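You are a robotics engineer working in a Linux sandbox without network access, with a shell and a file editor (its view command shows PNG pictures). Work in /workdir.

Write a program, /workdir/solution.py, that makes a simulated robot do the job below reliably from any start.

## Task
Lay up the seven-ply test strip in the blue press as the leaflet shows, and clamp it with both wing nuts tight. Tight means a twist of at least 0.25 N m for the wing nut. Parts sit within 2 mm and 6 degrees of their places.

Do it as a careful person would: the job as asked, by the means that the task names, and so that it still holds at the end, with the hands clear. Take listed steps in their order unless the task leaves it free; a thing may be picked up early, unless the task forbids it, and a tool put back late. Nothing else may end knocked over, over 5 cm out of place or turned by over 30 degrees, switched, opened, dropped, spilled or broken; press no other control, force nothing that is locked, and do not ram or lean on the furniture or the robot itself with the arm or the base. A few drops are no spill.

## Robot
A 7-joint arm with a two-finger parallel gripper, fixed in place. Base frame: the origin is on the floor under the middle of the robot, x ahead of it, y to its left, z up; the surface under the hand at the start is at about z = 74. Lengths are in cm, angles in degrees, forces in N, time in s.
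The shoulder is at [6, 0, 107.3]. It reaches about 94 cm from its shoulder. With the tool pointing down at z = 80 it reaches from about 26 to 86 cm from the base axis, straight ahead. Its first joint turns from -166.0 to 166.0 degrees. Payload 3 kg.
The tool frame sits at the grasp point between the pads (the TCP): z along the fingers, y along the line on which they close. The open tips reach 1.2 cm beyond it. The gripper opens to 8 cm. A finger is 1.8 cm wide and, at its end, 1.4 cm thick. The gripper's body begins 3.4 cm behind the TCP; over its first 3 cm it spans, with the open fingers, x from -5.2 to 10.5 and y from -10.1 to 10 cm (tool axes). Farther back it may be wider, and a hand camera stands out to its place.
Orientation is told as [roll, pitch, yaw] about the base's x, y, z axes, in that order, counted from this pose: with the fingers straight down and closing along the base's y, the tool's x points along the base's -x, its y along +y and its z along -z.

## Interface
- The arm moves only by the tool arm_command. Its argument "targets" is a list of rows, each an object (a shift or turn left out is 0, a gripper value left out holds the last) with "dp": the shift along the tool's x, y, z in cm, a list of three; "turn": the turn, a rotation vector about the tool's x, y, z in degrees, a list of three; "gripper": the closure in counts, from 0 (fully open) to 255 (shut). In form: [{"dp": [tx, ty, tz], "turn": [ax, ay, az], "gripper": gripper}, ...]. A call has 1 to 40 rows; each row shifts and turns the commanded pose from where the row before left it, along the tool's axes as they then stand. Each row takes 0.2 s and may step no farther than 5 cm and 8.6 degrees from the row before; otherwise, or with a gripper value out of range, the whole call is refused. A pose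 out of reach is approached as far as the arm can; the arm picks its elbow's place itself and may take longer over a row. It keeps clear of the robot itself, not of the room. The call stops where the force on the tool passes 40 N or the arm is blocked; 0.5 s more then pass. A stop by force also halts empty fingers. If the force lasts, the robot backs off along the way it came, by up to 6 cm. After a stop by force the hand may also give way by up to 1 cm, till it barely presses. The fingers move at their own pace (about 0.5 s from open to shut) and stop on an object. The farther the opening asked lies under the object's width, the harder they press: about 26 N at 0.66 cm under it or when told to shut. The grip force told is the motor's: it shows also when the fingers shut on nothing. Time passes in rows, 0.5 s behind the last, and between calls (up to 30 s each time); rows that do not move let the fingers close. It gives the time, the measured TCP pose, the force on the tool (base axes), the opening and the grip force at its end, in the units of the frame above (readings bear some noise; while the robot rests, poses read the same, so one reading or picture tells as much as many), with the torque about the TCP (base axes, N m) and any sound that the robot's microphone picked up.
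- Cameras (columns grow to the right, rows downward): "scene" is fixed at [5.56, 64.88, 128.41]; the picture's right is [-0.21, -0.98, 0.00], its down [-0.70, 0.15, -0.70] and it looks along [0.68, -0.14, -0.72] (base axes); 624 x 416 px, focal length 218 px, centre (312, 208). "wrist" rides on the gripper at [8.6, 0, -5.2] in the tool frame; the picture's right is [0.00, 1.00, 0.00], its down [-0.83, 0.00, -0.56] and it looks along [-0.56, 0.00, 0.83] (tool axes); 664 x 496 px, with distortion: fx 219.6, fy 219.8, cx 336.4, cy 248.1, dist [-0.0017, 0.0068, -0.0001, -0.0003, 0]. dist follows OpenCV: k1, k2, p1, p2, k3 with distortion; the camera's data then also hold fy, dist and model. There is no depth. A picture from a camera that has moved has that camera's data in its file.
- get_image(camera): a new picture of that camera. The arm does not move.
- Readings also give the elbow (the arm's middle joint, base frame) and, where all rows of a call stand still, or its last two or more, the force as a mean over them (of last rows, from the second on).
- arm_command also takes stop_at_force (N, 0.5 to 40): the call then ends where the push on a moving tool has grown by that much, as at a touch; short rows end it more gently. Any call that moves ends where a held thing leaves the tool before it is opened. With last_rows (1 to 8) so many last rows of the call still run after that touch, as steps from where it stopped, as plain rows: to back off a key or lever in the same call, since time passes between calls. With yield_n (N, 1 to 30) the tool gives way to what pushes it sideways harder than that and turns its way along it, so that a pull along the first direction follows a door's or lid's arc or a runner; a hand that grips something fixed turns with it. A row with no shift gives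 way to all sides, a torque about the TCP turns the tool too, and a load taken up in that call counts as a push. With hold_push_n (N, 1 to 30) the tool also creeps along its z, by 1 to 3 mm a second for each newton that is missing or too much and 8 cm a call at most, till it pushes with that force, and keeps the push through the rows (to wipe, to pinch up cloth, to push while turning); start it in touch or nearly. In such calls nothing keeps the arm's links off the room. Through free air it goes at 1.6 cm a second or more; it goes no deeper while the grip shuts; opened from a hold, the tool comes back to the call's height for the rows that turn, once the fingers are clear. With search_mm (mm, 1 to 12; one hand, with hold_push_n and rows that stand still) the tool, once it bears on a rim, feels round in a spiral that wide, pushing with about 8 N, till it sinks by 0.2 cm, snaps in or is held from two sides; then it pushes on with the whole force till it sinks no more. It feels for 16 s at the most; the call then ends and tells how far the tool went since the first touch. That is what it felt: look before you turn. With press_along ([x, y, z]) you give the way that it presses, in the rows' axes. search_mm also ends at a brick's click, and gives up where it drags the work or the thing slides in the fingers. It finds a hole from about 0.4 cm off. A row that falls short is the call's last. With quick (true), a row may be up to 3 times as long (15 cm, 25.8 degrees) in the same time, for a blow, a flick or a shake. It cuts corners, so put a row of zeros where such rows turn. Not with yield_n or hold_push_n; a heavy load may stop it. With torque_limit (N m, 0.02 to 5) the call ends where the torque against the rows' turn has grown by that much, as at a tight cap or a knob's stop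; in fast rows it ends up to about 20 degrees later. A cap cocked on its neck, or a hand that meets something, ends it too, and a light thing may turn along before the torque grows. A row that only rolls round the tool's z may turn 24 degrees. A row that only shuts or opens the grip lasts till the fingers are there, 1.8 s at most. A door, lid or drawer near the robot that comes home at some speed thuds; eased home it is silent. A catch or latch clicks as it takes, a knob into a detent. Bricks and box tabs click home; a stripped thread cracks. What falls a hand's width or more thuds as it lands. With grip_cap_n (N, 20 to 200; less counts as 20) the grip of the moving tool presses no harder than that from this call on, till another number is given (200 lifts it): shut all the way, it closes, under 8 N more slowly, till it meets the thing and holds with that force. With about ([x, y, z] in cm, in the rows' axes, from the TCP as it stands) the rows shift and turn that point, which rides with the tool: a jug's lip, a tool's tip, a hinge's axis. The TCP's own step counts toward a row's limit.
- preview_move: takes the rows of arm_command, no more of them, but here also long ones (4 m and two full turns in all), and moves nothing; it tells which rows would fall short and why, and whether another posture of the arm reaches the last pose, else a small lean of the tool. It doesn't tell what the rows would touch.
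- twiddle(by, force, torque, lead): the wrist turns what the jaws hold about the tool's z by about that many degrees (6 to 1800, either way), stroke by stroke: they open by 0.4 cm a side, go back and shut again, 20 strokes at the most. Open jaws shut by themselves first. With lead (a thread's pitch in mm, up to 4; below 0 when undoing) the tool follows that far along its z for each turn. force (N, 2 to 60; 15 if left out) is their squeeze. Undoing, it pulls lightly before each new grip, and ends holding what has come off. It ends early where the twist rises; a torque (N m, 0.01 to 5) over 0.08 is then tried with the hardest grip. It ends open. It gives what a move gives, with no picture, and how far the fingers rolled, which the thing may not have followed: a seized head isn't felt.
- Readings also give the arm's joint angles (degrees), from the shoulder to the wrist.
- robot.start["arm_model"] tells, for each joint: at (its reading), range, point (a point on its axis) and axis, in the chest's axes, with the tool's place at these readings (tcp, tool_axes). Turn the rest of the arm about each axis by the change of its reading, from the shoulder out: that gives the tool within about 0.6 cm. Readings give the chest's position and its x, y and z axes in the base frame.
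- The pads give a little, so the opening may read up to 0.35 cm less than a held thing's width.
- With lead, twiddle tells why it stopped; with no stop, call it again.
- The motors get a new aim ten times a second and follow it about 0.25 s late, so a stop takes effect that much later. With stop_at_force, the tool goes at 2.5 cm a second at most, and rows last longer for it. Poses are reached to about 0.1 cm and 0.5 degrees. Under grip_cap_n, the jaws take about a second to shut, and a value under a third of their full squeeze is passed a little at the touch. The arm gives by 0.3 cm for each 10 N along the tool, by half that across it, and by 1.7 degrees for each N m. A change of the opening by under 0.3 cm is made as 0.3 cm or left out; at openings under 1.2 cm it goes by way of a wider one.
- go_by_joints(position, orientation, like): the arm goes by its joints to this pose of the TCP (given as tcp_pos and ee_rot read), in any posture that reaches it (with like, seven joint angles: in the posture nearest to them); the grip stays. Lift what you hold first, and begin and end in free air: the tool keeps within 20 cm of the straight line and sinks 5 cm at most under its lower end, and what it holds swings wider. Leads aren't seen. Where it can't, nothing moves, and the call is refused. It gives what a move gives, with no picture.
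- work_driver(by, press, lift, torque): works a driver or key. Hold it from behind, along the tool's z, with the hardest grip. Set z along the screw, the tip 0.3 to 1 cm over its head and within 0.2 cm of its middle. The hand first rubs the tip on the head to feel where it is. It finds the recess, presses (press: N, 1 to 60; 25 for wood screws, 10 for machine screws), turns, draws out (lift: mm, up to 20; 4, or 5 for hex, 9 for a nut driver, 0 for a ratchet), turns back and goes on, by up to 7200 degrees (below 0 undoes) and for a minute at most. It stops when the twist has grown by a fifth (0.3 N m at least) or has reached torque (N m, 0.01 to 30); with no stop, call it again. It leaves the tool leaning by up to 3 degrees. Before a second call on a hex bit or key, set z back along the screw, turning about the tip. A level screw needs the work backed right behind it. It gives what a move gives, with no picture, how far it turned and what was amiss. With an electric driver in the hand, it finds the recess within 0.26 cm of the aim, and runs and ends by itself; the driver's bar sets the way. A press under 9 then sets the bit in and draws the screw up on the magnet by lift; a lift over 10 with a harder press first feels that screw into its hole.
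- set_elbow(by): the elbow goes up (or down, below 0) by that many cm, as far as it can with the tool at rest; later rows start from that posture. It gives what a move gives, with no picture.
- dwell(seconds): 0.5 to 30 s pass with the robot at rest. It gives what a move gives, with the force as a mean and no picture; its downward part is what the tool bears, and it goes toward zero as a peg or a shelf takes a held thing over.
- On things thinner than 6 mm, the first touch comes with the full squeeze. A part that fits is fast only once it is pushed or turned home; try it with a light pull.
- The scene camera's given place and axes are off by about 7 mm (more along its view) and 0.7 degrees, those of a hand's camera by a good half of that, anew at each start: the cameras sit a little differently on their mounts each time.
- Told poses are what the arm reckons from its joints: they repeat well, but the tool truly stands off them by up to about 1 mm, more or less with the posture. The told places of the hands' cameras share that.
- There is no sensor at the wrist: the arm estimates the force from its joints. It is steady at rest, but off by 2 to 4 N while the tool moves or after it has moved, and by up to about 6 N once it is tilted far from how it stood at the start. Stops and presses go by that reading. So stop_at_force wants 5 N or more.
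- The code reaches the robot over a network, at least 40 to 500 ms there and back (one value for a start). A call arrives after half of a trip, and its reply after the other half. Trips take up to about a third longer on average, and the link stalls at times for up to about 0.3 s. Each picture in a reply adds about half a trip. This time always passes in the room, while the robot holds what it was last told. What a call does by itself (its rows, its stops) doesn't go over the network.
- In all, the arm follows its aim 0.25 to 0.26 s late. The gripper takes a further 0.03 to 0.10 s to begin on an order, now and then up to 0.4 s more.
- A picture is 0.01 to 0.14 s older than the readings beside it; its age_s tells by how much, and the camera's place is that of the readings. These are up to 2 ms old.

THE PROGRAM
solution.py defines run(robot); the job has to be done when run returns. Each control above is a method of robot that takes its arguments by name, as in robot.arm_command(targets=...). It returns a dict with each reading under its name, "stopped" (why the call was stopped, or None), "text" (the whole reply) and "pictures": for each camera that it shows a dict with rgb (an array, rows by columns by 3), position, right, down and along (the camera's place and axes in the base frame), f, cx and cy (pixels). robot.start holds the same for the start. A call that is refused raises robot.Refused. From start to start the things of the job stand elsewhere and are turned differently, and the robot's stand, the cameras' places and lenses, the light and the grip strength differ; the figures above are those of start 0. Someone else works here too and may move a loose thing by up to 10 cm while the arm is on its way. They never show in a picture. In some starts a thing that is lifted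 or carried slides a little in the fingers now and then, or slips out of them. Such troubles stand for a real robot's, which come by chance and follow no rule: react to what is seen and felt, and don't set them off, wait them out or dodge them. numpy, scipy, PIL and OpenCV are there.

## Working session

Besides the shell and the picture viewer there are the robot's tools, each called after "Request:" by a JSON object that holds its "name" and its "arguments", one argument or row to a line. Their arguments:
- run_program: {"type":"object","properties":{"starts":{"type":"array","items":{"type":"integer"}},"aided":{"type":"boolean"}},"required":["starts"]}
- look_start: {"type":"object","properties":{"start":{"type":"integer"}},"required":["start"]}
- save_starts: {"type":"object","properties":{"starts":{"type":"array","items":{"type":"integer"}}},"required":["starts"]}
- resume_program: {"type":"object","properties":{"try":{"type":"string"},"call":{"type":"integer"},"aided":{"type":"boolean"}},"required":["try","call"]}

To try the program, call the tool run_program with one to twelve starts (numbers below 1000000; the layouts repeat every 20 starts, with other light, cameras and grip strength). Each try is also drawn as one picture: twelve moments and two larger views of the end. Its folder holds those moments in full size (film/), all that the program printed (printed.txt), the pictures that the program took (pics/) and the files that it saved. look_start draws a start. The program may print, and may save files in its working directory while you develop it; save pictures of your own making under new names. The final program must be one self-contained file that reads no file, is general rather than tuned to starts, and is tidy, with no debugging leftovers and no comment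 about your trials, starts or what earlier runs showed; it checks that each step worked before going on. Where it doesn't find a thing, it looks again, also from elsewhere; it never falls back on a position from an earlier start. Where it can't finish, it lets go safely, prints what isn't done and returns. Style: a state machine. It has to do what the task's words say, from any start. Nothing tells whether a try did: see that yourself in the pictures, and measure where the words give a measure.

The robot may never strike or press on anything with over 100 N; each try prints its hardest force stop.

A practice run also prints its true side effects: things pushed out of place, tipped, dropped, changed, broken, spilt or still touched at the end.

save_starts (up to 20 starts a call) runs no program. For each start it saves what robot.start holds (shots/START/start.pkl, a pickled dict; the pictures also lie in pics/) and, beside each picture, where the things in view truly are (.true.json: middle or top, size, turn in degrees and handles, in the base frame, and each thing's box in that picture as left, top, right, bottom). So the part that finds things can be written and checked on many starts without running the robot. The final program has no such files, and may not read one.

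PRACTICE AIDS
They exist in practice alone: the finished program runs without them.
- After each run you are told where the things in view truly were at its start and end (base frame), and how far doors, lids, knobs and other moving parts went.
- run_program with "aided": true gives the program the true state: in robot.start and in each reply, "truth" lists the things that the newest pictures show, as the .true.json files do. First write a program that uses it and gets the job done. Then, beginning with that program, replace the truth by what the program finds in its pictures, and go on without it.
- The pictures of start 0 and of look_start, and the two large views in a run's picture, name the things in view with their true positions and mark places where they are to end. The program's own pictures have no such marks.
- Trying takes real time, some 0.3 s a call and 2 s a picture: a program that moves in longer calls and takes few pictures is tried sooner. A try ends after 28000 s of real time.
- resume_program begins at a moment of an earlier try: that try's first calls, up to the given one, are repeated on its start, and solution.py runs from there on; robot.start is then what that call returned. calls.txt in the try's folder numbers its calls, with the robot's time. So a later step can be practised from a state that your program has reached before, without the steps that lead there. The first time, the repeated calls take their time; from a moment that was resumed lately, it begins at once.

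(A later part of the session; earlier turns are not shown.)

```bash
cd /workdir && wc -l src/*.py && cat src/a_head.py && cat src/f_job.py
```

```text
  156 src/a_head.py
  360 src/b_vision.py
  198 src/c_arm.py
  151 src/d_bench.py
  177 src/e_plan.py
  484 src/f_job.py
   72 src/z_debug.py
 1598 total
"""Lay up a seven-ply test strip in the press and clamp it with two wing nuts.

Lengths are in cm, angles in degrees, and poses are 4 x 4 matrices in the base frame.
"""
from collections import namedtuple
from copy import copy
from functools import lru_cache
from itertools import product

import cv2
import numpy as np
from scipy.spatial.transform import Rotation

# ---------------------------------------------------------------- the things of the job

TABLE = 74.0

# size: length, width, thickness.  top: usual height of the top face over the bench.
# tint and spread: log brightness, log red/green and log green/blue against the bench.
Kind = namedtuple('Kind', 'name count size top tint spread')
PRESS = Kind('press', 1, (37.0, 10.0, 1.8), 1.8, (-0.5, -0.27, -0.34), (1.2, 0.24, 0.24))
FACE = Kind('face veneer', 2, (21.0, 5.2, 0.3), 2.1, (-0.4, 0.58, 0.25), (0.9, 0.16, 0.16))
CORE = Kind('core veneer', 2, (21.0, 5.2, 0.3), 2.1, (0.15, 0.24, 0.48), (0.7, 0.11, 0.16))
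BAND = Kind('crossband', 9, (7.0, 5.2, 0.35), 2.15, (0.6, 0.08, 0.19), (0.55, 0.11, 0.14))
PLATE = Kind('pressure plate', 1, (21.0, 5.2, 1.0), 1.0, (0.55, 0.0, -0.03), (0.8, 0.09, 0.11))
BEAM = Kind('clamp beam', 1, (32.0, 4.0, 3.0), 3.0, (-0.4, 0.38, 0.33), (0.8, 0.11, 0.15))
BOARD = Kind('nut board', 1, (24.0, 6.0, 0.8), 0.8, (-0.55, 0.28, 0.26), (0.8, 0.14, 0.18))
WASHER = Kind('washer', 2, (2.8, 2.8, 0.4), 2.0, (0.2, 0.01, -0.01), (0.9, 0.11, 0.14))
NUT = Kind('wing nut', 2, (5.4, 2.0, 2.6), 1.0, (0.0, 0.28, 1.0), (1.3, 0.22, 0.42))
LEAFLET = Kind('leaflet', 1, (42.0, 29.0, 0.3), 0.0, (0.65, 0.04, 0.06), (0.45, 0.1, 0.13))
BLOCKS = (PRESS, FACE, CORE, BAND, PLATE, BEAM, BOARD)

STUD_X, STUD_TOP, GUIDE_TOP, PITCH = 13.8, 7.6, 3.05, 0.15
HUB_RADIUS, HUB_HEIGHT, WING_THICKNESS, NUT_SPAN = 0.98, 1.17, 0.4, 5.3
WING = ((0.9, 0.08), (2.6, 1.17), (2.67, 2.13), (2.36, 2.5), (1.8, 2.5), (0.72, 1.17))
LEAFLET_SLOPE = 62.0

# ---------------------------------------------------------------- geometry

DOWN = np.diag([-1.0, 1.0, -1.0, 1.0])
inv = np.linalg.inv
norm = np.linalg.norm


def shift(x=0.0, y=0.0, z=0.0):
    pose = np.eye(4)
    pose[:3, 3] = x, y, z
    return pose


def turn(x=0.0, y=0.0, z=0.0):
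    """The rotation by a rotation vector."""
    pose = np.eye(4)
    pose[:3, :3] = cv2.Rodrigues(np.radians([x, y, z]))[0]
    return pose


def tool_turn(roll=0.0, pitch=0.0, yaw=0.0):
    """The tool's axes for an orientation as the robot tells it."""
    return turn(z=yaw) @ turn(y=pitch) @ turn(x=roll) @ DOWN


def twist_of(pose):
    return np.r_[pose[:3, 3], Rotation.from_matrix(pose[:3, :3]).as_rotvec(degrees=True)]


def pose_of(twist):
    return shift(*twist[:3]) @ turn(*twist[3:])


def apply(pose, points):
    return np.asarray(points, float) @ pose[:3, :3].T + pose[:3, 3]


def heading(vector):
    return np.degrees(np.arctan2(vector[1], vector[0]))


def tilt(pose):
    return np.degrees(np.arccos(np.clip(pose[2, 2], -1, 1)))


def apart(pose, other):
    """The level distance between two poses."""
    return norm(pose[:2, 3] - other[:2, 3])


def circle(count):
    angles = np.arange(count) * 2 * np.pi / count
    return np.c_[np.cos(angles), np.sin(angles), np.zeros(count)]


def lattice(xs, ys, zs):
    return np.array(list(product(xs, ys, zs)), float)


def level(pose, height):
    """The pose laid flat at a height."""
    return shift(*pose[:2, 3], height) @ turn(z=heading(pose[:3, 0]))


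def screwed(pose, stud, angle):
    """The pose carried down a stud's thread by an angle."""
    return stud @ shift(z=-PITCH * angle / 360) @ turn(z=-angle) @ inv(stud) @ pose


def differs(pose, other, distance, angle):
    twist = twist_of(inv(pose) @ other)
    return norm(twist[:3]) > distance or norm(twist[3:]) > angle


def solids(kind):
    """A thing's convex pieces, as point sets in its own frame."""
    if kind is NUT:
        ring = circle(16) * HUB_RADIUS
        wing = np.array([(x, y * WING_THICKNESS / 2, z) for x, z in WING for y in (-1, 1)])
        return np.vstack([ring, ring + (0, 0, HUB_HEIGHT)]), wing, wing * (-1, 1, 1)
    rim = outline(kind)[0][::2] * (1, 1, 0)
    return np.vstack([rim, rim - (0, 0, kind.size[2])]),


@lru_cache(None)
def outline(kind):
    """Points on the edges of the top face, their outward normals, and the side that each lies on."""
    length, width, _ = kind.size
    edges, bevel = [], 0.15 * (kind in (PRESS, BEAM))
    for side, normal in enumerate(circle(4)):
        if kind is WASHER:
            edges += [(way * length / 2, way, side) for way in circle(40)[10 * side:10 * side + 10]]
        else:
            out, half = (width / 2, length / 2) if side % 2 else (length / 2, width / 2)
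            edges += [(normal * out + np.cross((0, 0, along), normal) - (0, 0, bevel), normal, side)
                      for along in np.linspace(0.3 - half, half - 0.3, int(min(half * 6, 40)))]
    for x, radius in {BEAM: ((STUD_X, 0.575), (-STUD_X, 0.575)), WASHER: ((0, 0.53),)}.get(kind, ()):
        edges += [(way * radius + (x, 0, 0), -way, 4) for way in circle(16)]
    return tuple(np.array(column) for column in zip(*edges))


class Thing:
    """A nut's origin is the middle of its seat; that of all others the middle of the top face."""

    astray = examined = shifted = held = False
    tint = None

    def __init__(self, kind, pose, score=0.0):
        self.kind, self.pose = kind, pose
        self.score = self.weakest = score

    @property
    def middle(self):
        return apply(self.pose, (0, 0, 1.2 if self.kind is NUT else 0))

    @property
    def confirmed(self):
        return self.score > 0.6 and self.weakest > 0.25


# ---------------------------------------------------------------- the job

SETBACKS = 10
TWIST = 0.6


class Job:
    """The state machine: each state is a method that returns the next one."""

    def __init__(self, robot):
        self.robot, self.arm = robot, Arm(robot)
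        self.bench = Bench(self.arm.shoulder)
        self.planner = Planner(self.arm, self.bench)
        self.steps, self.views = recipe(), []
        self.part = self.grip = self.goal = None
        self.holding, self.leads, self.spoilt = False, [], []
        self.setbacks = self.refusals = 0

    def run(self, state=None):
        state = state or self.survey
        while state:
            self.mark(state)  #D
            try:
                state = state()
            except (Trouble, self.robot.Refused) as trouble:
                log('TROUBLE', trouble)  #D
                self.setbacks += 1
                if state == self.give_up:
                    return
                state = self.recover if self.setbacks <= SETBACKS else self.give_up

    @property
    def step(self):
        return self.steps[len(self.bench.laid)]

    @property
    def held(self):
        """The held part's pose in the tool frame."""
        return inv(self.grip.hold)

    # -- getting about

    def travel(self, target):
        goal = None if target is None else self.arm.solve(target)
        if goal is None:
            raise Trouble('a pose is out of reach')
        load = apply(self.held, np.vstack(solids(self.part.kind))) if self.holding else np.zeros((1, 3))
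        obstacles = self.bench.obstacles(self.part if self.holding else None)
        for joints in self.planner.route(self.arm.joints, goal, obstacles, load):
            self.arm.swing(joints)

    def rise(self):
        arm = self.arm
        if arm.aim[2, 3] < CRUISE - 0.5:
            high = arm.over(arm.aim)
            arm.move(shift(z=min(1.2, CRUISE - arm.aim[2, 3])) @ arm.aim, hover(arm.aim) if high is None else high, step=2.2)

    def look_from(self, target):
        """A picture from this pose; none where the hand cannot go."""
        if self.arm.solve(target) is None or self.bench.obstacles().room(target, 8) < 1.5:
            return []
        self.travel(target)
        return [self.arm.look()]

    def look_round(self, place, height, count=3):
        """Pictures of a place from several sides, leaning where it is far, near or hemmed in."""
        arm, views = self.arm, []
        azimuth = heading(place - arm.shoulder)
        for yaw in (-90, 0, 90)[:count] if arm.joints[6] > -45 else (90, 0, -90)[:count]:
            for inward, lean in ((0, 0), (4, 10), (-6, -10), (9, 20), (-12, -15), (15, 25)):
                spot = shift(*place[:2], TABLE + height) @ turn(z=azimuth) @ shift(-inward) @ turn(y=-lean)
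                seen = self.look_from(spot @ tool_turn(yaw=yaw))
                views += seen
                if seen:
                    break
        return views

    # -- states: finding out where things are

    def survey(self):
        """Sweep the bench from above until the press is found."""
        arm, bench = self.arm, self.bench
        arm.open_to(8)
        sweep = (-35, -6, 23, 52, 80)
        for azimuths in (sweep[::-1] if arm.joints[0] > 23 else sweep, (105, 60, 15, -30, -60, -90)):
            for azimuth in azimuths:
                self.views += self.look_from(arm.polar(azimuth, 55, TABLE + 29) @ tool_turn(pitch=18))
            arm.eye.balance(self.views)
            found = bench.spot(self.views, [PRESS])
            if found:
                bench.press = press = found[0]
                if press.pose[:2, 1] @ (press.pose[:2, 3] - arm.shoulder[:2]) > 0:
                    press.pose = press.pose @ turn(z=180)
                leaflet = spot_leaflet(self.views, press)
                bench.leaflet = leaflet if leaflet.score > 0.3 else None
                bench.note(bench.spot(self.views, (FACE, CORE, BAND, PLATE, BEAM)))
                return self.calibrate
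        raise Trouble('the press is not in sight')

    def calibrate(self):
        """Look at the press from all round, to learn both its place and the camera's true seat."""
        press, close = self.bench.press, []
        for x, y, height, pitch, yaw in ((-9, 0, 12, 0, 180), (7, 0, 17, 0, 180), (-9, -2, 19, 12, -90), (9, -2, 19, 12, -90),
                                         (0, 4, 13, -25, -90), (9, 0, 12, 0, 0), (-7, 0, 17, 0, 0)):
            close += self.look_from(press.pose @ shift(x, y, height) @ tool_turn(0, pitch, yaw))
        marks = [press] + [thing for thing in self.bench.waiting if abs(thing.pose[2, 3] - TABLE - thing.kind.top) < 1.0]
        for thing in marks:
            thing.pose = level(thing.pose, TABLE + thing.kind.top)
        refine(marks, self.views + close, ON_BENCH, calibrate=True)
        log('seat', twist_of(self.arm.eye.seat), 'press', twist_of(press.pose), press.dbg)  #D
        refine([press], close, ON_BENCH, (3, 2, 2))
        log('press', twist_of(press.pose), press.dbg)  #D
        if press.score < 0.5:
            raise Trouble('the press cannot be measured')
        press.pose = level(press.pose, TABLE + PRESS.top)
        self.views += close
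        return self.sound_bed

    def sound_bed(self):
        """Touch the empty press bed to learn its height."""
        arm, press = self.arm, self.bench.press
        tool = press.pose @ shift(z=1.2) @ tool_turn(yaw=180 * (arm.joints[6] > -45))
        self.travel(arm.over(tool))
        arm.open_to(0)
        arm.move(shift(z=0.8) @ tool)
        touched = not arm.glide(shift(z=-0.6) @ tool, step=0.06, stop_at_force=7)
        error = arm.tool[2, 3] - tool[2, 3]
        log('bed', error)  #D
        self.rise()
        if not touched or abs(error) > 0.4:
            raise Trouble('the press bed is not where it was seen')
        press.pose = shift(z=error) @ press.pose
        return self.take_stock

    def scan(self, fallen):
        """Look from more places while any part is missing."""
        arm, bench = self.arm, self.bench
        middle = heading(bench.press.pose[:3, 3] - arm.shoulder)
        for azimuth, radius in ((32, 70), (48, 62), (-32, 70), (0, 62), (20, 38), (-20, 38), (65, 55), (-50, 55)):
            if bench.missing():
                place = arm.polar(middle + azimuth, radius, TABLE + 23)
                views = self.look_from(place @ tool_turn(pitch=12))
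                if fallen:
                    views += self.look_from(place @ tool_turn(yaw=90))
                bench.note(bench.spot(views, bench.missing(), fallen=fallen))
                self.views += views

    def take_stock(self):
        bench = self.bench
        bench.note(bench.spot(self.views, bench.missing()))
        self.scan(fallen=False)
        bench.note(filter(bench.bears_washer, bench.spot(self.views, [BOARD])))
        bench.furnish()
        log('stock', [(t.kind.name[:5], t.middle.round(1).tolist()) for t in bench.waiting])  #D
        return self.choose

    def search(self):
        """Look round the places where something went amiss, then all over, until no part is missing."""
        bench = self.bench
        self.arm.open_to(8)
        for place in self.leads:
            views = self.look_round(place, 18)
            near = [thing for thing in bench.waiting if thing.kind is not BOARD and norm(thing.middle - place) < 16]
            doubtful = [thing for thing in near if not remeasure(thing, views, ON_BENCH).confirmed]
            bench.waiting = [thing for thing in bench.waiting if thing not in doubtful]
            if bench.missing():
                bench.note(bench.spot(views, bench.missing(), place, fallen=True))
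            bench.waiting += [thing for thing in doubtful if thing is not self.part and thing.kind in bench.missing()]
            if not bench.missing():
                break
        self.leads = []
        if self.step.kind in bench.missing():
            self.scan(fallen=True)
        return self.choose

    # -- states: taking a part

    def agenda(self):
        """The parts to deal with next: what fell into the press, nuts that the beam would hem in, the step's own."""
        bench, kind = self.bench, self.step.kind
        parts = [thing for thing in bench.waiting if thing.astray and bench.in_press(thing)]
        if parts:
            return sorted(parts, key=lambda thing: -thing.middle[2])
        if kind is BEAM:
            parts = [thing for thing in bench.waiting if thing.kind is NUT and bench.from_studs(thing.middle) < 13
                      and not thing.shifted]
        return parts + sorted((thing for thing in bench.waiting if thing.kind is kind),
                              key=lambda thing: (not thing.astray, tilt(thing.pose) > 20, norm(thing.middle[:2])))

    def choose(self):
        """Pick the part to take next, and a grip for it."""
        if len(self.bench.laid) == len(self.steps):
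            return None if STOP2 else self.tighten  #D
            return self.tighten
        if self.step.kind is NUT and STOP: return None  #D
        for self.part in self.agenda():
            if self.seated():
                return self.tick_off
            if self.part.kind is NUT and not self.part.examined:
                return self.examine
            self.grip = self.planner.best_grip(self.part, self.step, self.spoilt)
            if self.grip:
                return self.approach
        raise Trouble('no %s can be taken' % self.step.kind.name)

    def examine(self):
        """Find out from close by how a nut lies."""
        self.arm.open_to(8)
        nut = fit_nut(self.look_round(self.part.middle, 12.5, 2), self.part.middle)
        log('nut', twist_of(nut.pose), 'tilt', tilt(nut.pose), nut.middle, nut.score)  #D
        if not nut.confirmed:
            raise Trouble('the nut is not where it was')
        self.part.pose, self.part.examined = nut.pose, True
        return self.choose

    def approach(self):
        """Go over the part, and measure it from there and from closer by."""
        arm, part, planned = self.arm, self.part, self.part.pose
        self.travel(arm.over(part.pose @ self.grip.hold))
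        arm.open_to(self.grip.opening)
        views = [arm.look()]
        self.locate(views, ON_BENCH * (1, 1, 5, 3, 3, 1), (8, 6, 4, 3, 2, 2))
        if differs(planned, part.pose, 0.8, 8):
            return self.choose
        arm.move(shift(z=3.5) @ part.pose @ self.grip.hold)
        self.locate(views + [arm.look()], ANYHOW, (5, 3, 2, 2))
        return self.grasp

    def locate(self, views, freedom, reaches):
        """Correct the part's pose from the pictures; one that lies nearly flat is taken to lie flat."""
        part = self.part
        seen = remeasure(part, views, (0.15, 0.15, 0.15, 1, 1, 1) if part.kind is NUT else freedom, reaches)
        log('locate', twist_of(seen.pose), seen.score, getattr(seen, 'dbg', ''))  #D
        if not seen.confirmed:
            raise Trouble('the %s is not where it was' % part.kind.name)
        part.pose = seen.pose
        if tilt(part.pose) < (8 if part.kind is NUT else 2):
            height, thickness = part.pose[2, 3], part.kind.size[2] * (part.kind is not NUT)
            usual = TABLE + thickness, self.bench.press.pose[2, 3] + self.step.base + thickness
            likeliest = usual[self.bench.in_press(part)]
            part.pose = level(part.pose, likeliest if abs(height - likeliest) < 0.2 else height)

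    def grasp(self):
        arm, part = self.arm, self.part
        target = part.pose @ self.grip.hold
        target = hover(target, max(target[2, 3], TABLE + 0.05 + tip_depth(target, self.grip.opening)))
        self.spoilt.append(target)
        arm.glide(shift(z=0.8) @ target, target, step=1.0, stop_at_force=9)
        if arm.tool[2, 3] > target[2, 3] + 0.2:
            raise Trouble('something is in the way of the fingers')
        arm.open_to(0)
        if abs(arm.opening - self.grip.width + 0.12) > (0.8 if part.kind is NUT else 0.35):
            arm.open_to(self.grip.opening)
            raise Trouble('the grip missed the %s' % part.kind.name)
        held = inv(arm.tool) @ part.pose
        held[1, 3] = self.held[1, 3]
        self.grip = Grip(inv(held), self.grip.opening, arm.opening + 0.12)
        self.holding, self.refusals = True, 0
        self.rise()
        return self.carry

    def measure_held(self):
        """Check that the part is still held, and see how far it has slid between the pads."""
        arm, kind = self.arm, self.part.kind
        if abs(arm.opening - self.grip.width) > 0.6:
            raise Trouble('the %s has slipped' % kind.name)
        seen = fit_held(Thing(kind, arm.tool @ self.held), arm.look())
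        change = twist_of(inv(arm.tool) @ seen.pose @ self.grip.hold)
        log('in hand', change, round(seen.score, 2), getattr(seen, 'dbg', ''))  #D
        if seen.confirmed:
            change[[1, 3, 5]] *= kind is NUT
            self.grip = self.grip._replace(hold=self.grip.hold @ inv(pose_of(change)))

    def carry(self):
        """Bring the part over its seat, or over a place aside if it cannot be seated as it is held."""
        planner, part = self.planner, self.part
        if part.kind is NUT:
            self.measure_held()
        for _ in range(3):
            seat = planner.seating(part, self.step, self.grip) if self.refusals < 3 else None
            self.goal = planner.parking(part, self.grip) if seat is None else seat
            if self.goal is None:
                raise Trouble('there is no place for the %s' % part.kind.name)
            hold = self.grip.hold
            self.travel(self.arm.over(self.goal @ hold))
            self.measure_held()
            if not differs(hold, self.grip.hold, 0.25, 8 if part.kind is NUT else 3):
                break
        if seat is None:
            return self.park
        return {BEAM: self.mount, WASHER: self.mount, NUT: self.start_thread}.get(part.kind, self.lay)

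    # -- states: putting it down

    def park(self):
        arm, part = self.arm, self.part
        tool = letting_go(part.kind, self.goal, self.held)
        arm.move(shift(z=2) @ tool)
        arm.glide(shift(z=-0.1) @ tool, step=0.5, stop_at_force=8)
        part.pose, part.examined, part.shifted = arm.tool @ self.held, False, True
        self.let_go()
        if part.kind is not NUT:
            part.pose = self.goal
        return self.choose

    def let_go(self):
        self.arm.open_to(self.grip.width + 1.0)
        self.holding = False
        self.rise()

    def lay(self):
        """Lower a ply or the plate between the guides and let it go just over the stack."""
        arm, step = self.arm, self.step
        entry = 0 if step.kind is not BAND else -0.4 if step.x > 0 else (-0.05, -0.12, 0.03)[self.setbacks % 3]
        tool = shift(*(entry * self.bench.press.pose[:3, 0])) @ letting_go(step.kind, self.goal, self.held)
        above = shift(z=GUIDE_TOP + 0.5 - step.base) @ tool
        arm.move(above)
        arm.settle(above, 0.06, 0.4 if step.kind is BAND else 0.15)
        arm.glide(tool, step=0.5, stop_at_force=14)
        log('let go', twist_of(inv(self.bench.press.pose) @ arm.tool @ self.held))  #D
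        if arm.tool[2, 3] > tool[2, 3] + 0.2:
            raise Trouble('the %s does not go in' % step.name)
        return self.butt if step.kind is BAND else self.release

    def butt(self):
        """Let a crossband down onto the stack and slide it up to the stop or its neighbour."""
        arm = self.arm
        arm.open_to(self.grip.width + 0.4)
        self.holding = False
        low = hover(arm.aim, self.goal[2, 3] - BAND.size[2] + 0.1 + tip_depth(arm.aim, BAND.size[1]))
        if arm.aim[2, 3] > low[2, 3] + 0.05:
            arm.move(low)
        arm.open_to(0)
        way = 0.8 if self.step.x > 0 else -0.4
        arm.glide(shift(*(way * self.bench.press.pose[:3, 0])) @ arm.aim, step=0.1, stop_at_force=8)
        log('butted', twist_of(inv(self.bench.press.pose) @ arm.tool @ self.held))  #D
        return self.release

    def over_stud(self):
        """Bring the part's hole onto the tip of the stud, feeling for it if need be; gives the final tool pose."""
        arm, step = self.arm, self.step
        tool = letting_go(step.kind, self.goal, self.held)
        above = shift(z=STUD_TOP + 0.5 - step.base) @ self.goal @ self.grip.hold
        arm.move(above)
        arm.settle(above, 0.04, 0.12 if step.kind is BEAM else 1.0)
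        return tool

    def mount(self):
        """Slide the beam or a washer down over the studs."""
        arm, tool = self.arm, self.over_stud()
        for _ in range(2):
            if not arm.glide(hover(arm.aim, tool[2, 3]), step=0.4, stop_at_force=9) and arm.tool[2, 3] > tool[2, 3] + 0.3:
                arm.feel()
        log('let go', twist_of(inv(self.bench.press.pose) @ arm.tool @ self.held))  #D
        if arm.tool[2, 3] > tool[2, 3] + 0.3:
            raise Trouble('the %s does not go over the stud' % self.step.name)
        return self.release

    def start_thread(self):
        """Set the nut on the stud's tip, turn it under a light push, and try it with a light pull."""
        arm, nut, stud = self.arm, self.part, self.planner.seat(self.step)
        self.over_stud()
        if arm.glide(shift(z=-1.3) @ arm.aim, step=0.1, stop_at_force=7):
            raise Trouble('the nut has missed the stud')
        log('touch', twist_of(inv(stud) @ arm.tool @ self.held))  #D
        if self.refusals:
            arm.feel()
        arm.glide(*(screwed(arm.aim, stud, angle) for angle in np.arange(7.5, 271, 7.5)), hold_push_n=5)
        log('first', twist_of(inv(stud) @ arm.tool @ self.held))  #D
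        yaw = heading((arm.tool @ self.held)[:3, 0])
        if arm.glide(shift(z=0.7) @ arm.aim, step=0.05, stop_at_force=10):
            raise Trouble('the thread has not caught')
        log('pulled', twist_of(inv(stud) @ arm.tool @ self.held))  #D
        arm.open_to(NUT_SPAN + 1.3)
        nut.pose = shift(*stud[:2, 3], self.bench.press.pose[2, 3] + STUD_TOP - 0.75 * PITCH) @ turn(z=yaw)
        self.holding = False
        return self.tick_off

    def face_wings(self, nut):
        """The pose for a grip on a threaded nut's wing tips that leaves the wrist room to turn on."""
        tools = [nut.pose @ shift(z=1.6) @ tool_turn(yaw=yaw) for yaw in (90, 270)]
        ways = [(abs(joints[6] + 120), joints[6], tool) for tool in tools for joints in [self.arm.solve(tool)] if joints is not None]
        if not ways:
            raise Trouble('a nut is out of reach')
        return min(ways, key=lambda way: way[0])[1:]

    def stroke(self, nut, angle, pace):
        """Turn a threaded nut by its wing tips; tells how far it went and whether the twist ended it."""
        arm = self.arm
        wrist, tool = self.face_wings(nut)
        back = wrist - arm.joints[6]
        arm.move(*([hover(arm.aim, tool[2, 3]) @ turn(z=back / 2)] if abs(back) > 90 else []), tool, step=1.0, swing=8.5)
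        arm.open_to(0)
        log('wings', arm.opening, arm.joints[6], back)  #D
        if abs(arm.opening - NUT_SPAN) > 0.35:
            raise Trouble('the grip missed the wings')
        arm.glide(*(screwed(tool, nut.pose, angle * share) for share in (0.25, 0.5, 0.75, 1)), swing=pace, torque_limit=TWIST)
        turned = (heading(tool[:3, 0]) - heading(arm.tool[:3, 0]) + 90) % 360 - 90
        twist, bit = arm.reply['wrist_torque'][2], bool(arm.stopped)
        nut.pose = screwed(nut.pose, nut.pose, turned)
        arm.open_to(NUT_SPAN + 1.3)
        log('stroke', turned, twist, arm.reply['wrist_torque'][2], bit, nut.pose[2, 3] - self.bench.press.pose[2, 3])  #D
        return turned, bit

    def run_down(self):
        """Spin the nut down until it is just clear of its washer, so that the beam stays level."""
        nut, seat = self.bench.laid[-1], self.planner.seat(self.steps[len(self.bench.laid) - 1])
        while nut.pose[2, 3] > seat[2, 3] + 0.2:
            if self.stroke(nut, 180, 8.5)[1]:
                break
        self.rise()
        log('run down', twist_of(inv(nut.pose) @ remeasure(nut, [self.arm.look()], (0.1, 0.1, 0.5, 2, 2, 15)).pose))  #D
        return self.choose

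    def release(self):
        self.part.pose, self.part.astray = self.goal, True
        self.let_go()
        return self.inspect

    def seated(self):
        """Whether the part lies in the step's place."""
        kind = self.step.kind
        if self.part.kind is not kind or kind is NUT:
            return False
        offset = inv(self.planner.seat(self.step)) @ self.part.pose
        askew = 0 if kind is WASHER else abs((heading(offset[:3, 0]) + 90) % 180 - 90)
        heights = apply(offset, outline(kind)[0] * (1, 1, 0))[:, 2]
        slack, rise = ((0.35, 0.35), 0.45) if kind in (BEAM, WASHER) else ((0.17, 0.22), 0.21)
        return (abs(offset[:2, 3]) < slack).all() and abs(heights).max() < rise and askew < 3

    def inspect(self):
        seen = remeasure(self.part, [self.arm.look()], ANYHOW * (0.2, 0.2, 0.3, 0.3, 1, 0.2), (5, 4, 3, 2, 2))
        log('placed', self.step.name, twist_of(inv(self.goal) @ seen.pose), seen.dbg)  #D
        self.part.pose = seen.pose
        if seen.score < 0.55 or not self.seated():
            raise Trouble('the %s does not lie right' % self.step.name)
        return self.tick_off

    def tick_off(self):
        self.bench.waiting.remove(self.part)
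        threaded = self.part.kind is NUT
        if not threaded:
            self.part.pose = self.planner.seat(self.step)
        self.bench.laid.append(self.part)
        self.part, self.spoilt, self.setbacks = None, [], 0
        return self.run_down if threaded else self.choose

    # -- states: setbacks and the end

    def recover(self):
        """Draw back; go on with a part that is still held, else look for it."""
        arm, part = self.arm, self.part
        if not self.bench.homes:
            self.bench, self.views = Bench(arm.shoulder), []
            self.planner.bench = self.bench
            return self.survey
        arm.read(self.robot.dwell(seconds=0.5))
        if self.holding and arm.opening > 0.3:
            self.grip = self.grip._replace(width=arm.opening + 0.12)
            self.refusals += 1
            self.rise()
            return self.carry
        if self.holding:
            here, there = arm.tool[:3, 3], part.middle
            self.leads = list(np.linspace(here, there, int(norm(here[:2] - there[:2]) / 18) + 1 + (norm(here[:2] - there[:2]) > 8)))
        elif part:
            self.leads = [part.middle]
        self.holding = False
        if part in self.bench.waiting:
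            self.bench.waiting.remove(part)
        self.rise()
        return self.search

    def give_up(self):
        print('Not done: %s.' % ', '.join(step.name for step in self.steps[len(self.bench.laid):]))
        return None

    def finish(self):
        return None


def run(robot):
    Job(robot).run()
```

```bash
cd /workdir && cat src/c_arm.py && cat src/z_debug.py && cat build.py ed.py
```

```text
# ---------------------------------------------------------------- the arm

CRUISE = TABLE + 13.6


def hover(tool, height=CRUISE):
    return shift(z=height - tool[2, 3]) @ tool


class Trouble(Exception):
    """A step did not go as it should."""


class Arm:
    """The robot's controls, its kinematics and the pose that it was last told to take."""

    def __init__(self, robot):
        self.robot, self.eye = robot, Eye()
        model = robot.start['arm_model']
        chest = np.array(robot.start['chest position'], float)
        self.rest, self.limits = np.array(model['at'], float), np.array(model['range'], float)
        self.pivots = np.array(model['point'], float) + chest
        self.axes = np.array(model['axis'], float) / norm(model['axis'], axis=1, keepdims=True)
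        self.rest_tool = shift(*(chest + model['tcp']))
        self.rest_tool[:3, :3] = Rotation.from_matrix(np.transpose(model['tool_axes'])).as_matrix()
        self.shoulder = self.pivots[0]
        self.read(robot.start)
        self.aim = self.tool

    def read(self, reply):
        self.reply = reply
        self.tool = shift(*reply['tcp_pos']) @ tool_turn(*reply['ee_rot'])
        self.joints = np.array(reply['joint angles'], float)
        self.opening, self.stopped = reply['gripper_width'], reply['stopped']

    def forward(self, joints):
        """The tool's pose, and each joint's pivot and axis."""
        pose, pivots, axes = np.eye(4), [], []
        for pivot, axis, change in zip(self.pivots, self.axes, joints - self.rest):
            pivots.append(pose[:3, :3] @ pivot + pose[:3, 3])
            axes.append(pose[:3, :3] @ axis)
            link = turn(*(axis * change))
            link[:3, 3] = pivot - link[:3, :3] @ pivot
            pose = pose @ link
        return pose @ self.rest_tool, np.array(pivots), np.array(axes)

    def solve(self, target):
        """Joint angles for a pose, elbow up and inside the limits; None if there are none."""
        wrist = apply(target, (0, 0, -21)) - self.shoulder
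        if norm(wrist) > 84:
            return None
        azimuth = heading(wrist)
        joints = np.array([azimuth, 15, 0, 115, 0, 55, azimuth - heading(target[:3, 1]) + 90])
        free = [0, 1, 3, 4, 5, 6]
        for _ in range(40):
            tool, pivots, axes = self.forward(joints)
            error = np.r_[target[:3, 3] - tool[:3, 3], 30 * np.radians(twist_of(target @ inv(tool))[3:])]
            if norm(error) < 0.02:
                joints[6] = (joints[6] + 225) % 360 - 225
                inside = (joints > self.limits[:, 0] + 2.5) & (joints < self.limits[:, 1] - 2.5)
                return joints if inside.all() and joints[3] > 40 else None
            slopes = np.vstack([np.cross(axes, tool[:3, 3] - pivots).T, 30 * axes.T])[:, free]
            step = np.degrees(np.linalg.solve(slopes.T @ slopes + 2 * np.eye(6), slopes.T @ error))
            joints[free] += step * min(1, 25 / abs(step).max())
        return None

    def over(self, tool):
        """The pose at cruising height over this one, or farther out where the arm would fold too far."""
        outward = tool[:2, 3] - self.shoulder[:2]
        for distance in (0, 3, 6, 9):
            high = hover(shift(*(outward / norm(outward) * distance)) @ tool)
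            if self.solve(high) is not None:
                return high
        return None

    def posture(self, tool):
        """Joint angles for a pose that can be reached by a straight way from above; else None."""
        low = self.solve(tool)
        high = None if low is None else self.over(tool)
        return low if high is not None and abs(low - self.solve(high)).max() < 50 else None

    def polar(self, azimuth, radius, height):
        return shift(*self.shoulder[:2], height) @ turn(z=azimuth) @ shift(radius)

    def look(self):
        return View(self.eye, self.robot.get_image(camera='wrist')['pictures']['wrist'], self.tool, self.opening)

    def command(self, rows, target, **options):
        self.read(self.robot.arm_command(targets=rows, **options))
        self.arrive(target, bool(self.stopped or 'hold_push_n' in options))

    def arrive(self, target, diverted):
        error = twist_of(inv(target) @ self.tool)
        self.aim = self.tool if diverted or norm(error[:3]) > 0.4 or norm(error[3:]) > 1.5 else target

    def rows(self, targets, step=3.0, swing=8.0):
        """Rows that take the tool in straight lines through the targets."""
        rows, start = [], self.aim
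        for target in targets:
            twist = twist_of(inv(start) @ target)
            count = int(max(1, np.ceil(norm(twist[:3]) / step), np.ceil(norm(twist[3:]) / swing)))
            rows += [{'dp': (twist[:3] / count @ turn(*(twist[3:] * k / count))[:3, :3]).tolist(),
                      'turn': (twist[3:] / count).tolist()} for k in range(count)]
            start = target
        return rows

    def glide(self, *targets, step=3.0, swing=8.0, **options):
        """Move in straight lines; tells whether the call ran to its end."""
        self.command(self.rows(targets, step, swing), targets[-1], **options)
        return not self.stopped

    def move(self, *targets, **options):
        if not self.glide(*targets, **options):
            raise Trouble('the move was stopped: %s' % self.stopped)

    def swing(self, joints):
        target = self.forward(joints)[0]
        angles = Rotation.from_matrix((target @ DOWN)[:3, :3]).as_euler('xyz', degrees=True)
        self.read(self.robot.go_by_joints(position=target[:3, 3].tolist(), orientation=angles.tolist(),
                                          like=joints.tolist()))
        self.arrive(target, bool(self.stopped))
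        if self.stopped:
            raise Trouble('the move was stopped: %s' % self.stopped)

    def settle(self, target, slack=0.035, angle=0.15):
        """The arm ignores tiny steps, so come at the target anew until it reads right."""
        for _ in range(5):
            error = inv(target) @ self.tool
            askew = norm(twist_of(target @ error @ inv(target))[3:] * (0.3, 0.3, 1)) > angle
            if not askew and apart(self.tool, target) <= slack:
                return
            self.move(shift(z=0.3) @ target @ turn(z=1.4 * askew), target)

    def feel(self):
        """Bear down lightly and feel round for a hole."""
        self.command([{}] * 3, self.aim, hold_push_n=8, search_mm=4, press_along=(-self.aim[2, :3]).tolist())

    def open_to(self, width):
        self.command([{'gripper': int(np.clip(255 * (1 - width / 8), 0, 255))}], self.aim)


# ---------------------------------------------------------------- keeping clear

BODY = np.vstack([lattice(np.linspace(-3.3, 3.3, 7), np.linspace(-10.2, 10.2, 19), [-3.3]),
                  lattice([-5.2, 3.3], np.linspace(-10.2, 10.2, 19), [-4.4, -6.4, -8, -10]),
                  lattice(np.linspace(-3.3, 3.3, 5), [-10.2, 10.2], [-6, -10, -18]),
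                  lattice(np.linspace(4.5, 9.7, 6), np.linspace(-3, 3, 6), [-5.0]),
                  lattice([6, 8.5, 10.8], [-3, -1, 1, 3], [-6.6, -8.5])]
                 + [circle(14) * 5.6 - (0, 0, back) for back in (12, 16, 20, 25, 30)])


@lru_cache(256)
def finger_points(opening):
    rings = [lattice(np.linspace(-half, half, 4), opening / 2 + np.linspace(inner, outer, 4), [z])
             for z, half, inner, outer in ((1.2, 0.9, 0, 1.4), (0.2, 0.9, 0, 1.45), (-0.8, 0.95, 0, 1.6),
                                           (-1.7, 1.0, 0.15, 2.1), (-2.6, 1.05, 0.3, 2.6))]
    return np.vstack(rings + [ring * (1, -1, 1) for ring in rings])


def tip_depth(tool, opening=0.0):
    """How far the lowest corner of the fingertips lies under the TCP."""
    return -(lattice((-0.9, 0.9), (-opening / 2, opening / 2), [1.2]) @ tool[2, :3]).min()


def post(pose, length, width, top=0.0):
    """A box that stands under the pose and reaches down through the bench."""
    return pose @ shift(z=top - 10), (length / 2, width / 2, 10)


class Obstacles:
    """The bench top and boxes on it."""

    def __init__(self, boxes=()):
        self.frames = np.array([inv(pose) for pose, _ in boxes]).reshape(-1, 4, 4)
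        self.halves = np.array([half for _, half in boxes], float).reshape(-1, 3)

    def distances(self, points, within=5.0):
        """Each point's distance from the nearest box; below zero inside one."""
        middle = points.mean(0)
        bounds = norm(np.maximum(abs(self.frames[:, :3] @ np.r_[middle, 1]) - self.halves, 0), axis=1)
        near = bounds < norm(points - middle, axis=1).max() + within
        frames = self.frames[near]
        beyond = abs(frames[:, :3, :3] @ points.T + frames[:, :3, 3:]) - self.halves[near, :, None]
        return (norm(np.maximum(beyond, 0), axis=1) + np.minimum(beyond.max(1), 0)).min(0, initial=within)

    def gap(self, points):
        return min(self.distances(points).min(), points[:, 2].min() - TABLE)

    def room(self, tool, opening, lift=0.0):
        """The room round the hand, whose body is to keep a little farther off than its fingers."""
        return min(self.gap(apply(shift(z=lift) @ tool, finger_points(opening))), self.gap(apply(tool, BODY)) - 0.3)

    def grip_room(self, tool, opening, width):
        """The room for a grip, in which the fingertips may come close to what is under them."""
        if any(self.gap(apply(tool, finger_points(span))) < 0.02 for span in (opening, width - 0.1)):
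            return -1.0
        return self.room(tool, opening, 0.45)



# ---- development harness
import pickle as _pk, base64 as _b64, zlib as _zl, traceback as _tb, time as _tm
np.set_printoptions(precision=2, suppress=True, linewidth=200)
_LOG = []
def _w(*a):
    with open('log.txt', 'a') as f: print(*a, file=f)
class _Spy:
    def __init__(s, r): s.r, s.n, s.start, s.Refused, s.t = r, 0, r.start, r.Refused, 0
    def __getattr__(s, k):
        f = getattr(s.r, k)
        def g(**kw):
            try: o = f(**kw)
            except s.Refused as e:
                _w('   #%d %s REFUSED %s' % (s.n + 1, k, e)); raise
            s.n += 1
            if k == 'get_image': _w('   #%d pic' % s.n)
            elif 'tcp_pos' in o:
                s.t = o['time_s']
                _w('   #%d %s t=%.0f p=%s r=%s F=%s T=%s w=%.2f g=%.0f %s %s' % (s.n, k[:3], o['time_s'], o['tcp_pos'], o['ee_rot'], o['wrist_force'], o['wrist_torque'], o['gripper_width'], o['grasp_force'], ('STOP ' + str(o['stopped'])) if o['stopped'] else '',
                   ' | '.join(l for l in o['text'].split('\n') if l.split(':')[0] not in ('time_s', 'tcp_pos', 'ee_rot', 'wrist_force', 'wrist_torque', 'gripper_width', 'grasp_force', 'joint angles', 'elbow', 'chest position', 'chest axes'))))
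            return o
        return g
def _save(self, state):
    d = {k: v for k, v in self.__dict__.items() if k not in ('robot', 'arm', 'views', 'planner')}
    a = {k: v for k, v in self.arm.__dict__.items() if k not in ('robot', 'reply')}
    import io
    class P(_pk.Pickler):
        def persistent_id(s, o):
            for k, v in (globals().items() if isinstance(o, (Kind, type)) else ()):
                if o is v and k[0] != '_': return k
    b = io.BytesIO(); P(b).dump((d, a, state.__name__))
    _LOG.append((self.robot.n, state.__name__, len(self.bench.laid), b.getvalue()))
    _pk.dump(_LOG, open('states.pkl', 'wb'))
def _restore(job, blob):
    import io
    class U(_pk.Unpickler):
        def persistent_load(s, k): return globals()[k]
    d, a, name = U(io.BytesIO(blob)).load()
    job.__dict__.update(d); job.arm.__dict__.update(a); job.planner.bench = job.bench; return name
def _mark(self, state):
    _w('== %s [%d laid] after call %d t=%.0f cpu=%.0f' % (state.__name__, len(self.bench.laid), self.robot.n, self.robot.t, _tm.process_time()))
    _save(self, state)
Job.mark = _mark
def log(*a):
    _w(' ', *a)
    if a[0] == 'TROUBLE': _TR.append(str(a[1])[:60])
_TR = []
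STOP = False
STOP2 = True
_look = Arm.look
def _look2(self):
    v = _look(self); _w('   view', self.robot.n, np.round(self.tool[:3].ravel(), 4).tolist(), self.opening); return v
Arm.look = _look2
_RESUME = None
_EXTRA = None
def run(robot):
    spy = _Spy(robot)
    try:
        if _RESUME:
            spy.n = _RESUME[0]; spy.start = dict(robot.start)
            for k, v in _RESUME[2].items(): spy.start.setdefault(k, v)
        job = Job(spy)
        if _RESUME:
            name = _restore(job, _zl.decompress(_b64.b64decode(_RESUME[1])))
            if _EXTRA: _EXTRA(job)
            else: job.run(getattr(job, name))
        else: job.run()
        print('laid', len(job.bench.laid), 't', spy.t, _TR)
    except Exception as e:
        _w(_tb.format_exc()); print('EXC', repr(e), 'laid', len(job.bench.laid), 't', spy.t)
"""build.py dev [RUNDIR CALL [extra.py]] | final"""
import sys,glob,pickle,base64,zlib,re
core=''.join(open(f).read() for f in sorted(glob.glob('/workdir/src/[a-y]_*.py')))
if sys.argv[1]=='final':
    out=''.join(l for l in core.splitlines(True) if not l.rstrip().endswith('#D'))
else:
    out=core+open('/workdir/src/z_debug.py').read()
    if len(sys.argv)>3:
        r=glob.glob('/workdir/runs/'+sys.argv[2]+'*')[0]; n=int(sys.argv[3])
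        S=pickle.load(open(glob.glob(r+'/**/states.pkl',recursive=True)[0],'rb')); s=[x for x in S if x[0]==n][0]; print(r,s[:3])
        st=pickle.load(open('/workdir/shots/0/start.pkl','rb'))
        out+='_RESUME=(%d,%r,%r)\n'%(n,base64.b64encode(zlib.compress(s[3])),{k:st[k] for k in ('arm_model','chest position')})
        if len(sys.argv)>4: out+=open(sys.argv[4]).read()+'\n_EXTRA=extra\n'
open('/workdir/solution.py','w').write(out); compile(out,'s','exec')
A='/workdir/src/a_head.py'; B='/workdir/src/b_vision.py'; C='/workdir/src/c_arm.py'; D='/workdir/src/d_bench.py'; E='/workdir/src/e_plan.py'; J='/workdir/src/f_job.py'; Z='/workdir/src/z_debug.py'
def sub(f,a,b,n=1):
    s=open(f).read(); assert s.count(a)>=1,(f,a); open(f,'w').write(s.replace(a,b) if n==0 else s.replace(a,b,n))
def between(f,a,b,new):
    s=open(f).read(); i=s.index(a); j=s.index(b,i+1); open(f,'w').write(s[:i]+new+s[j:])
```

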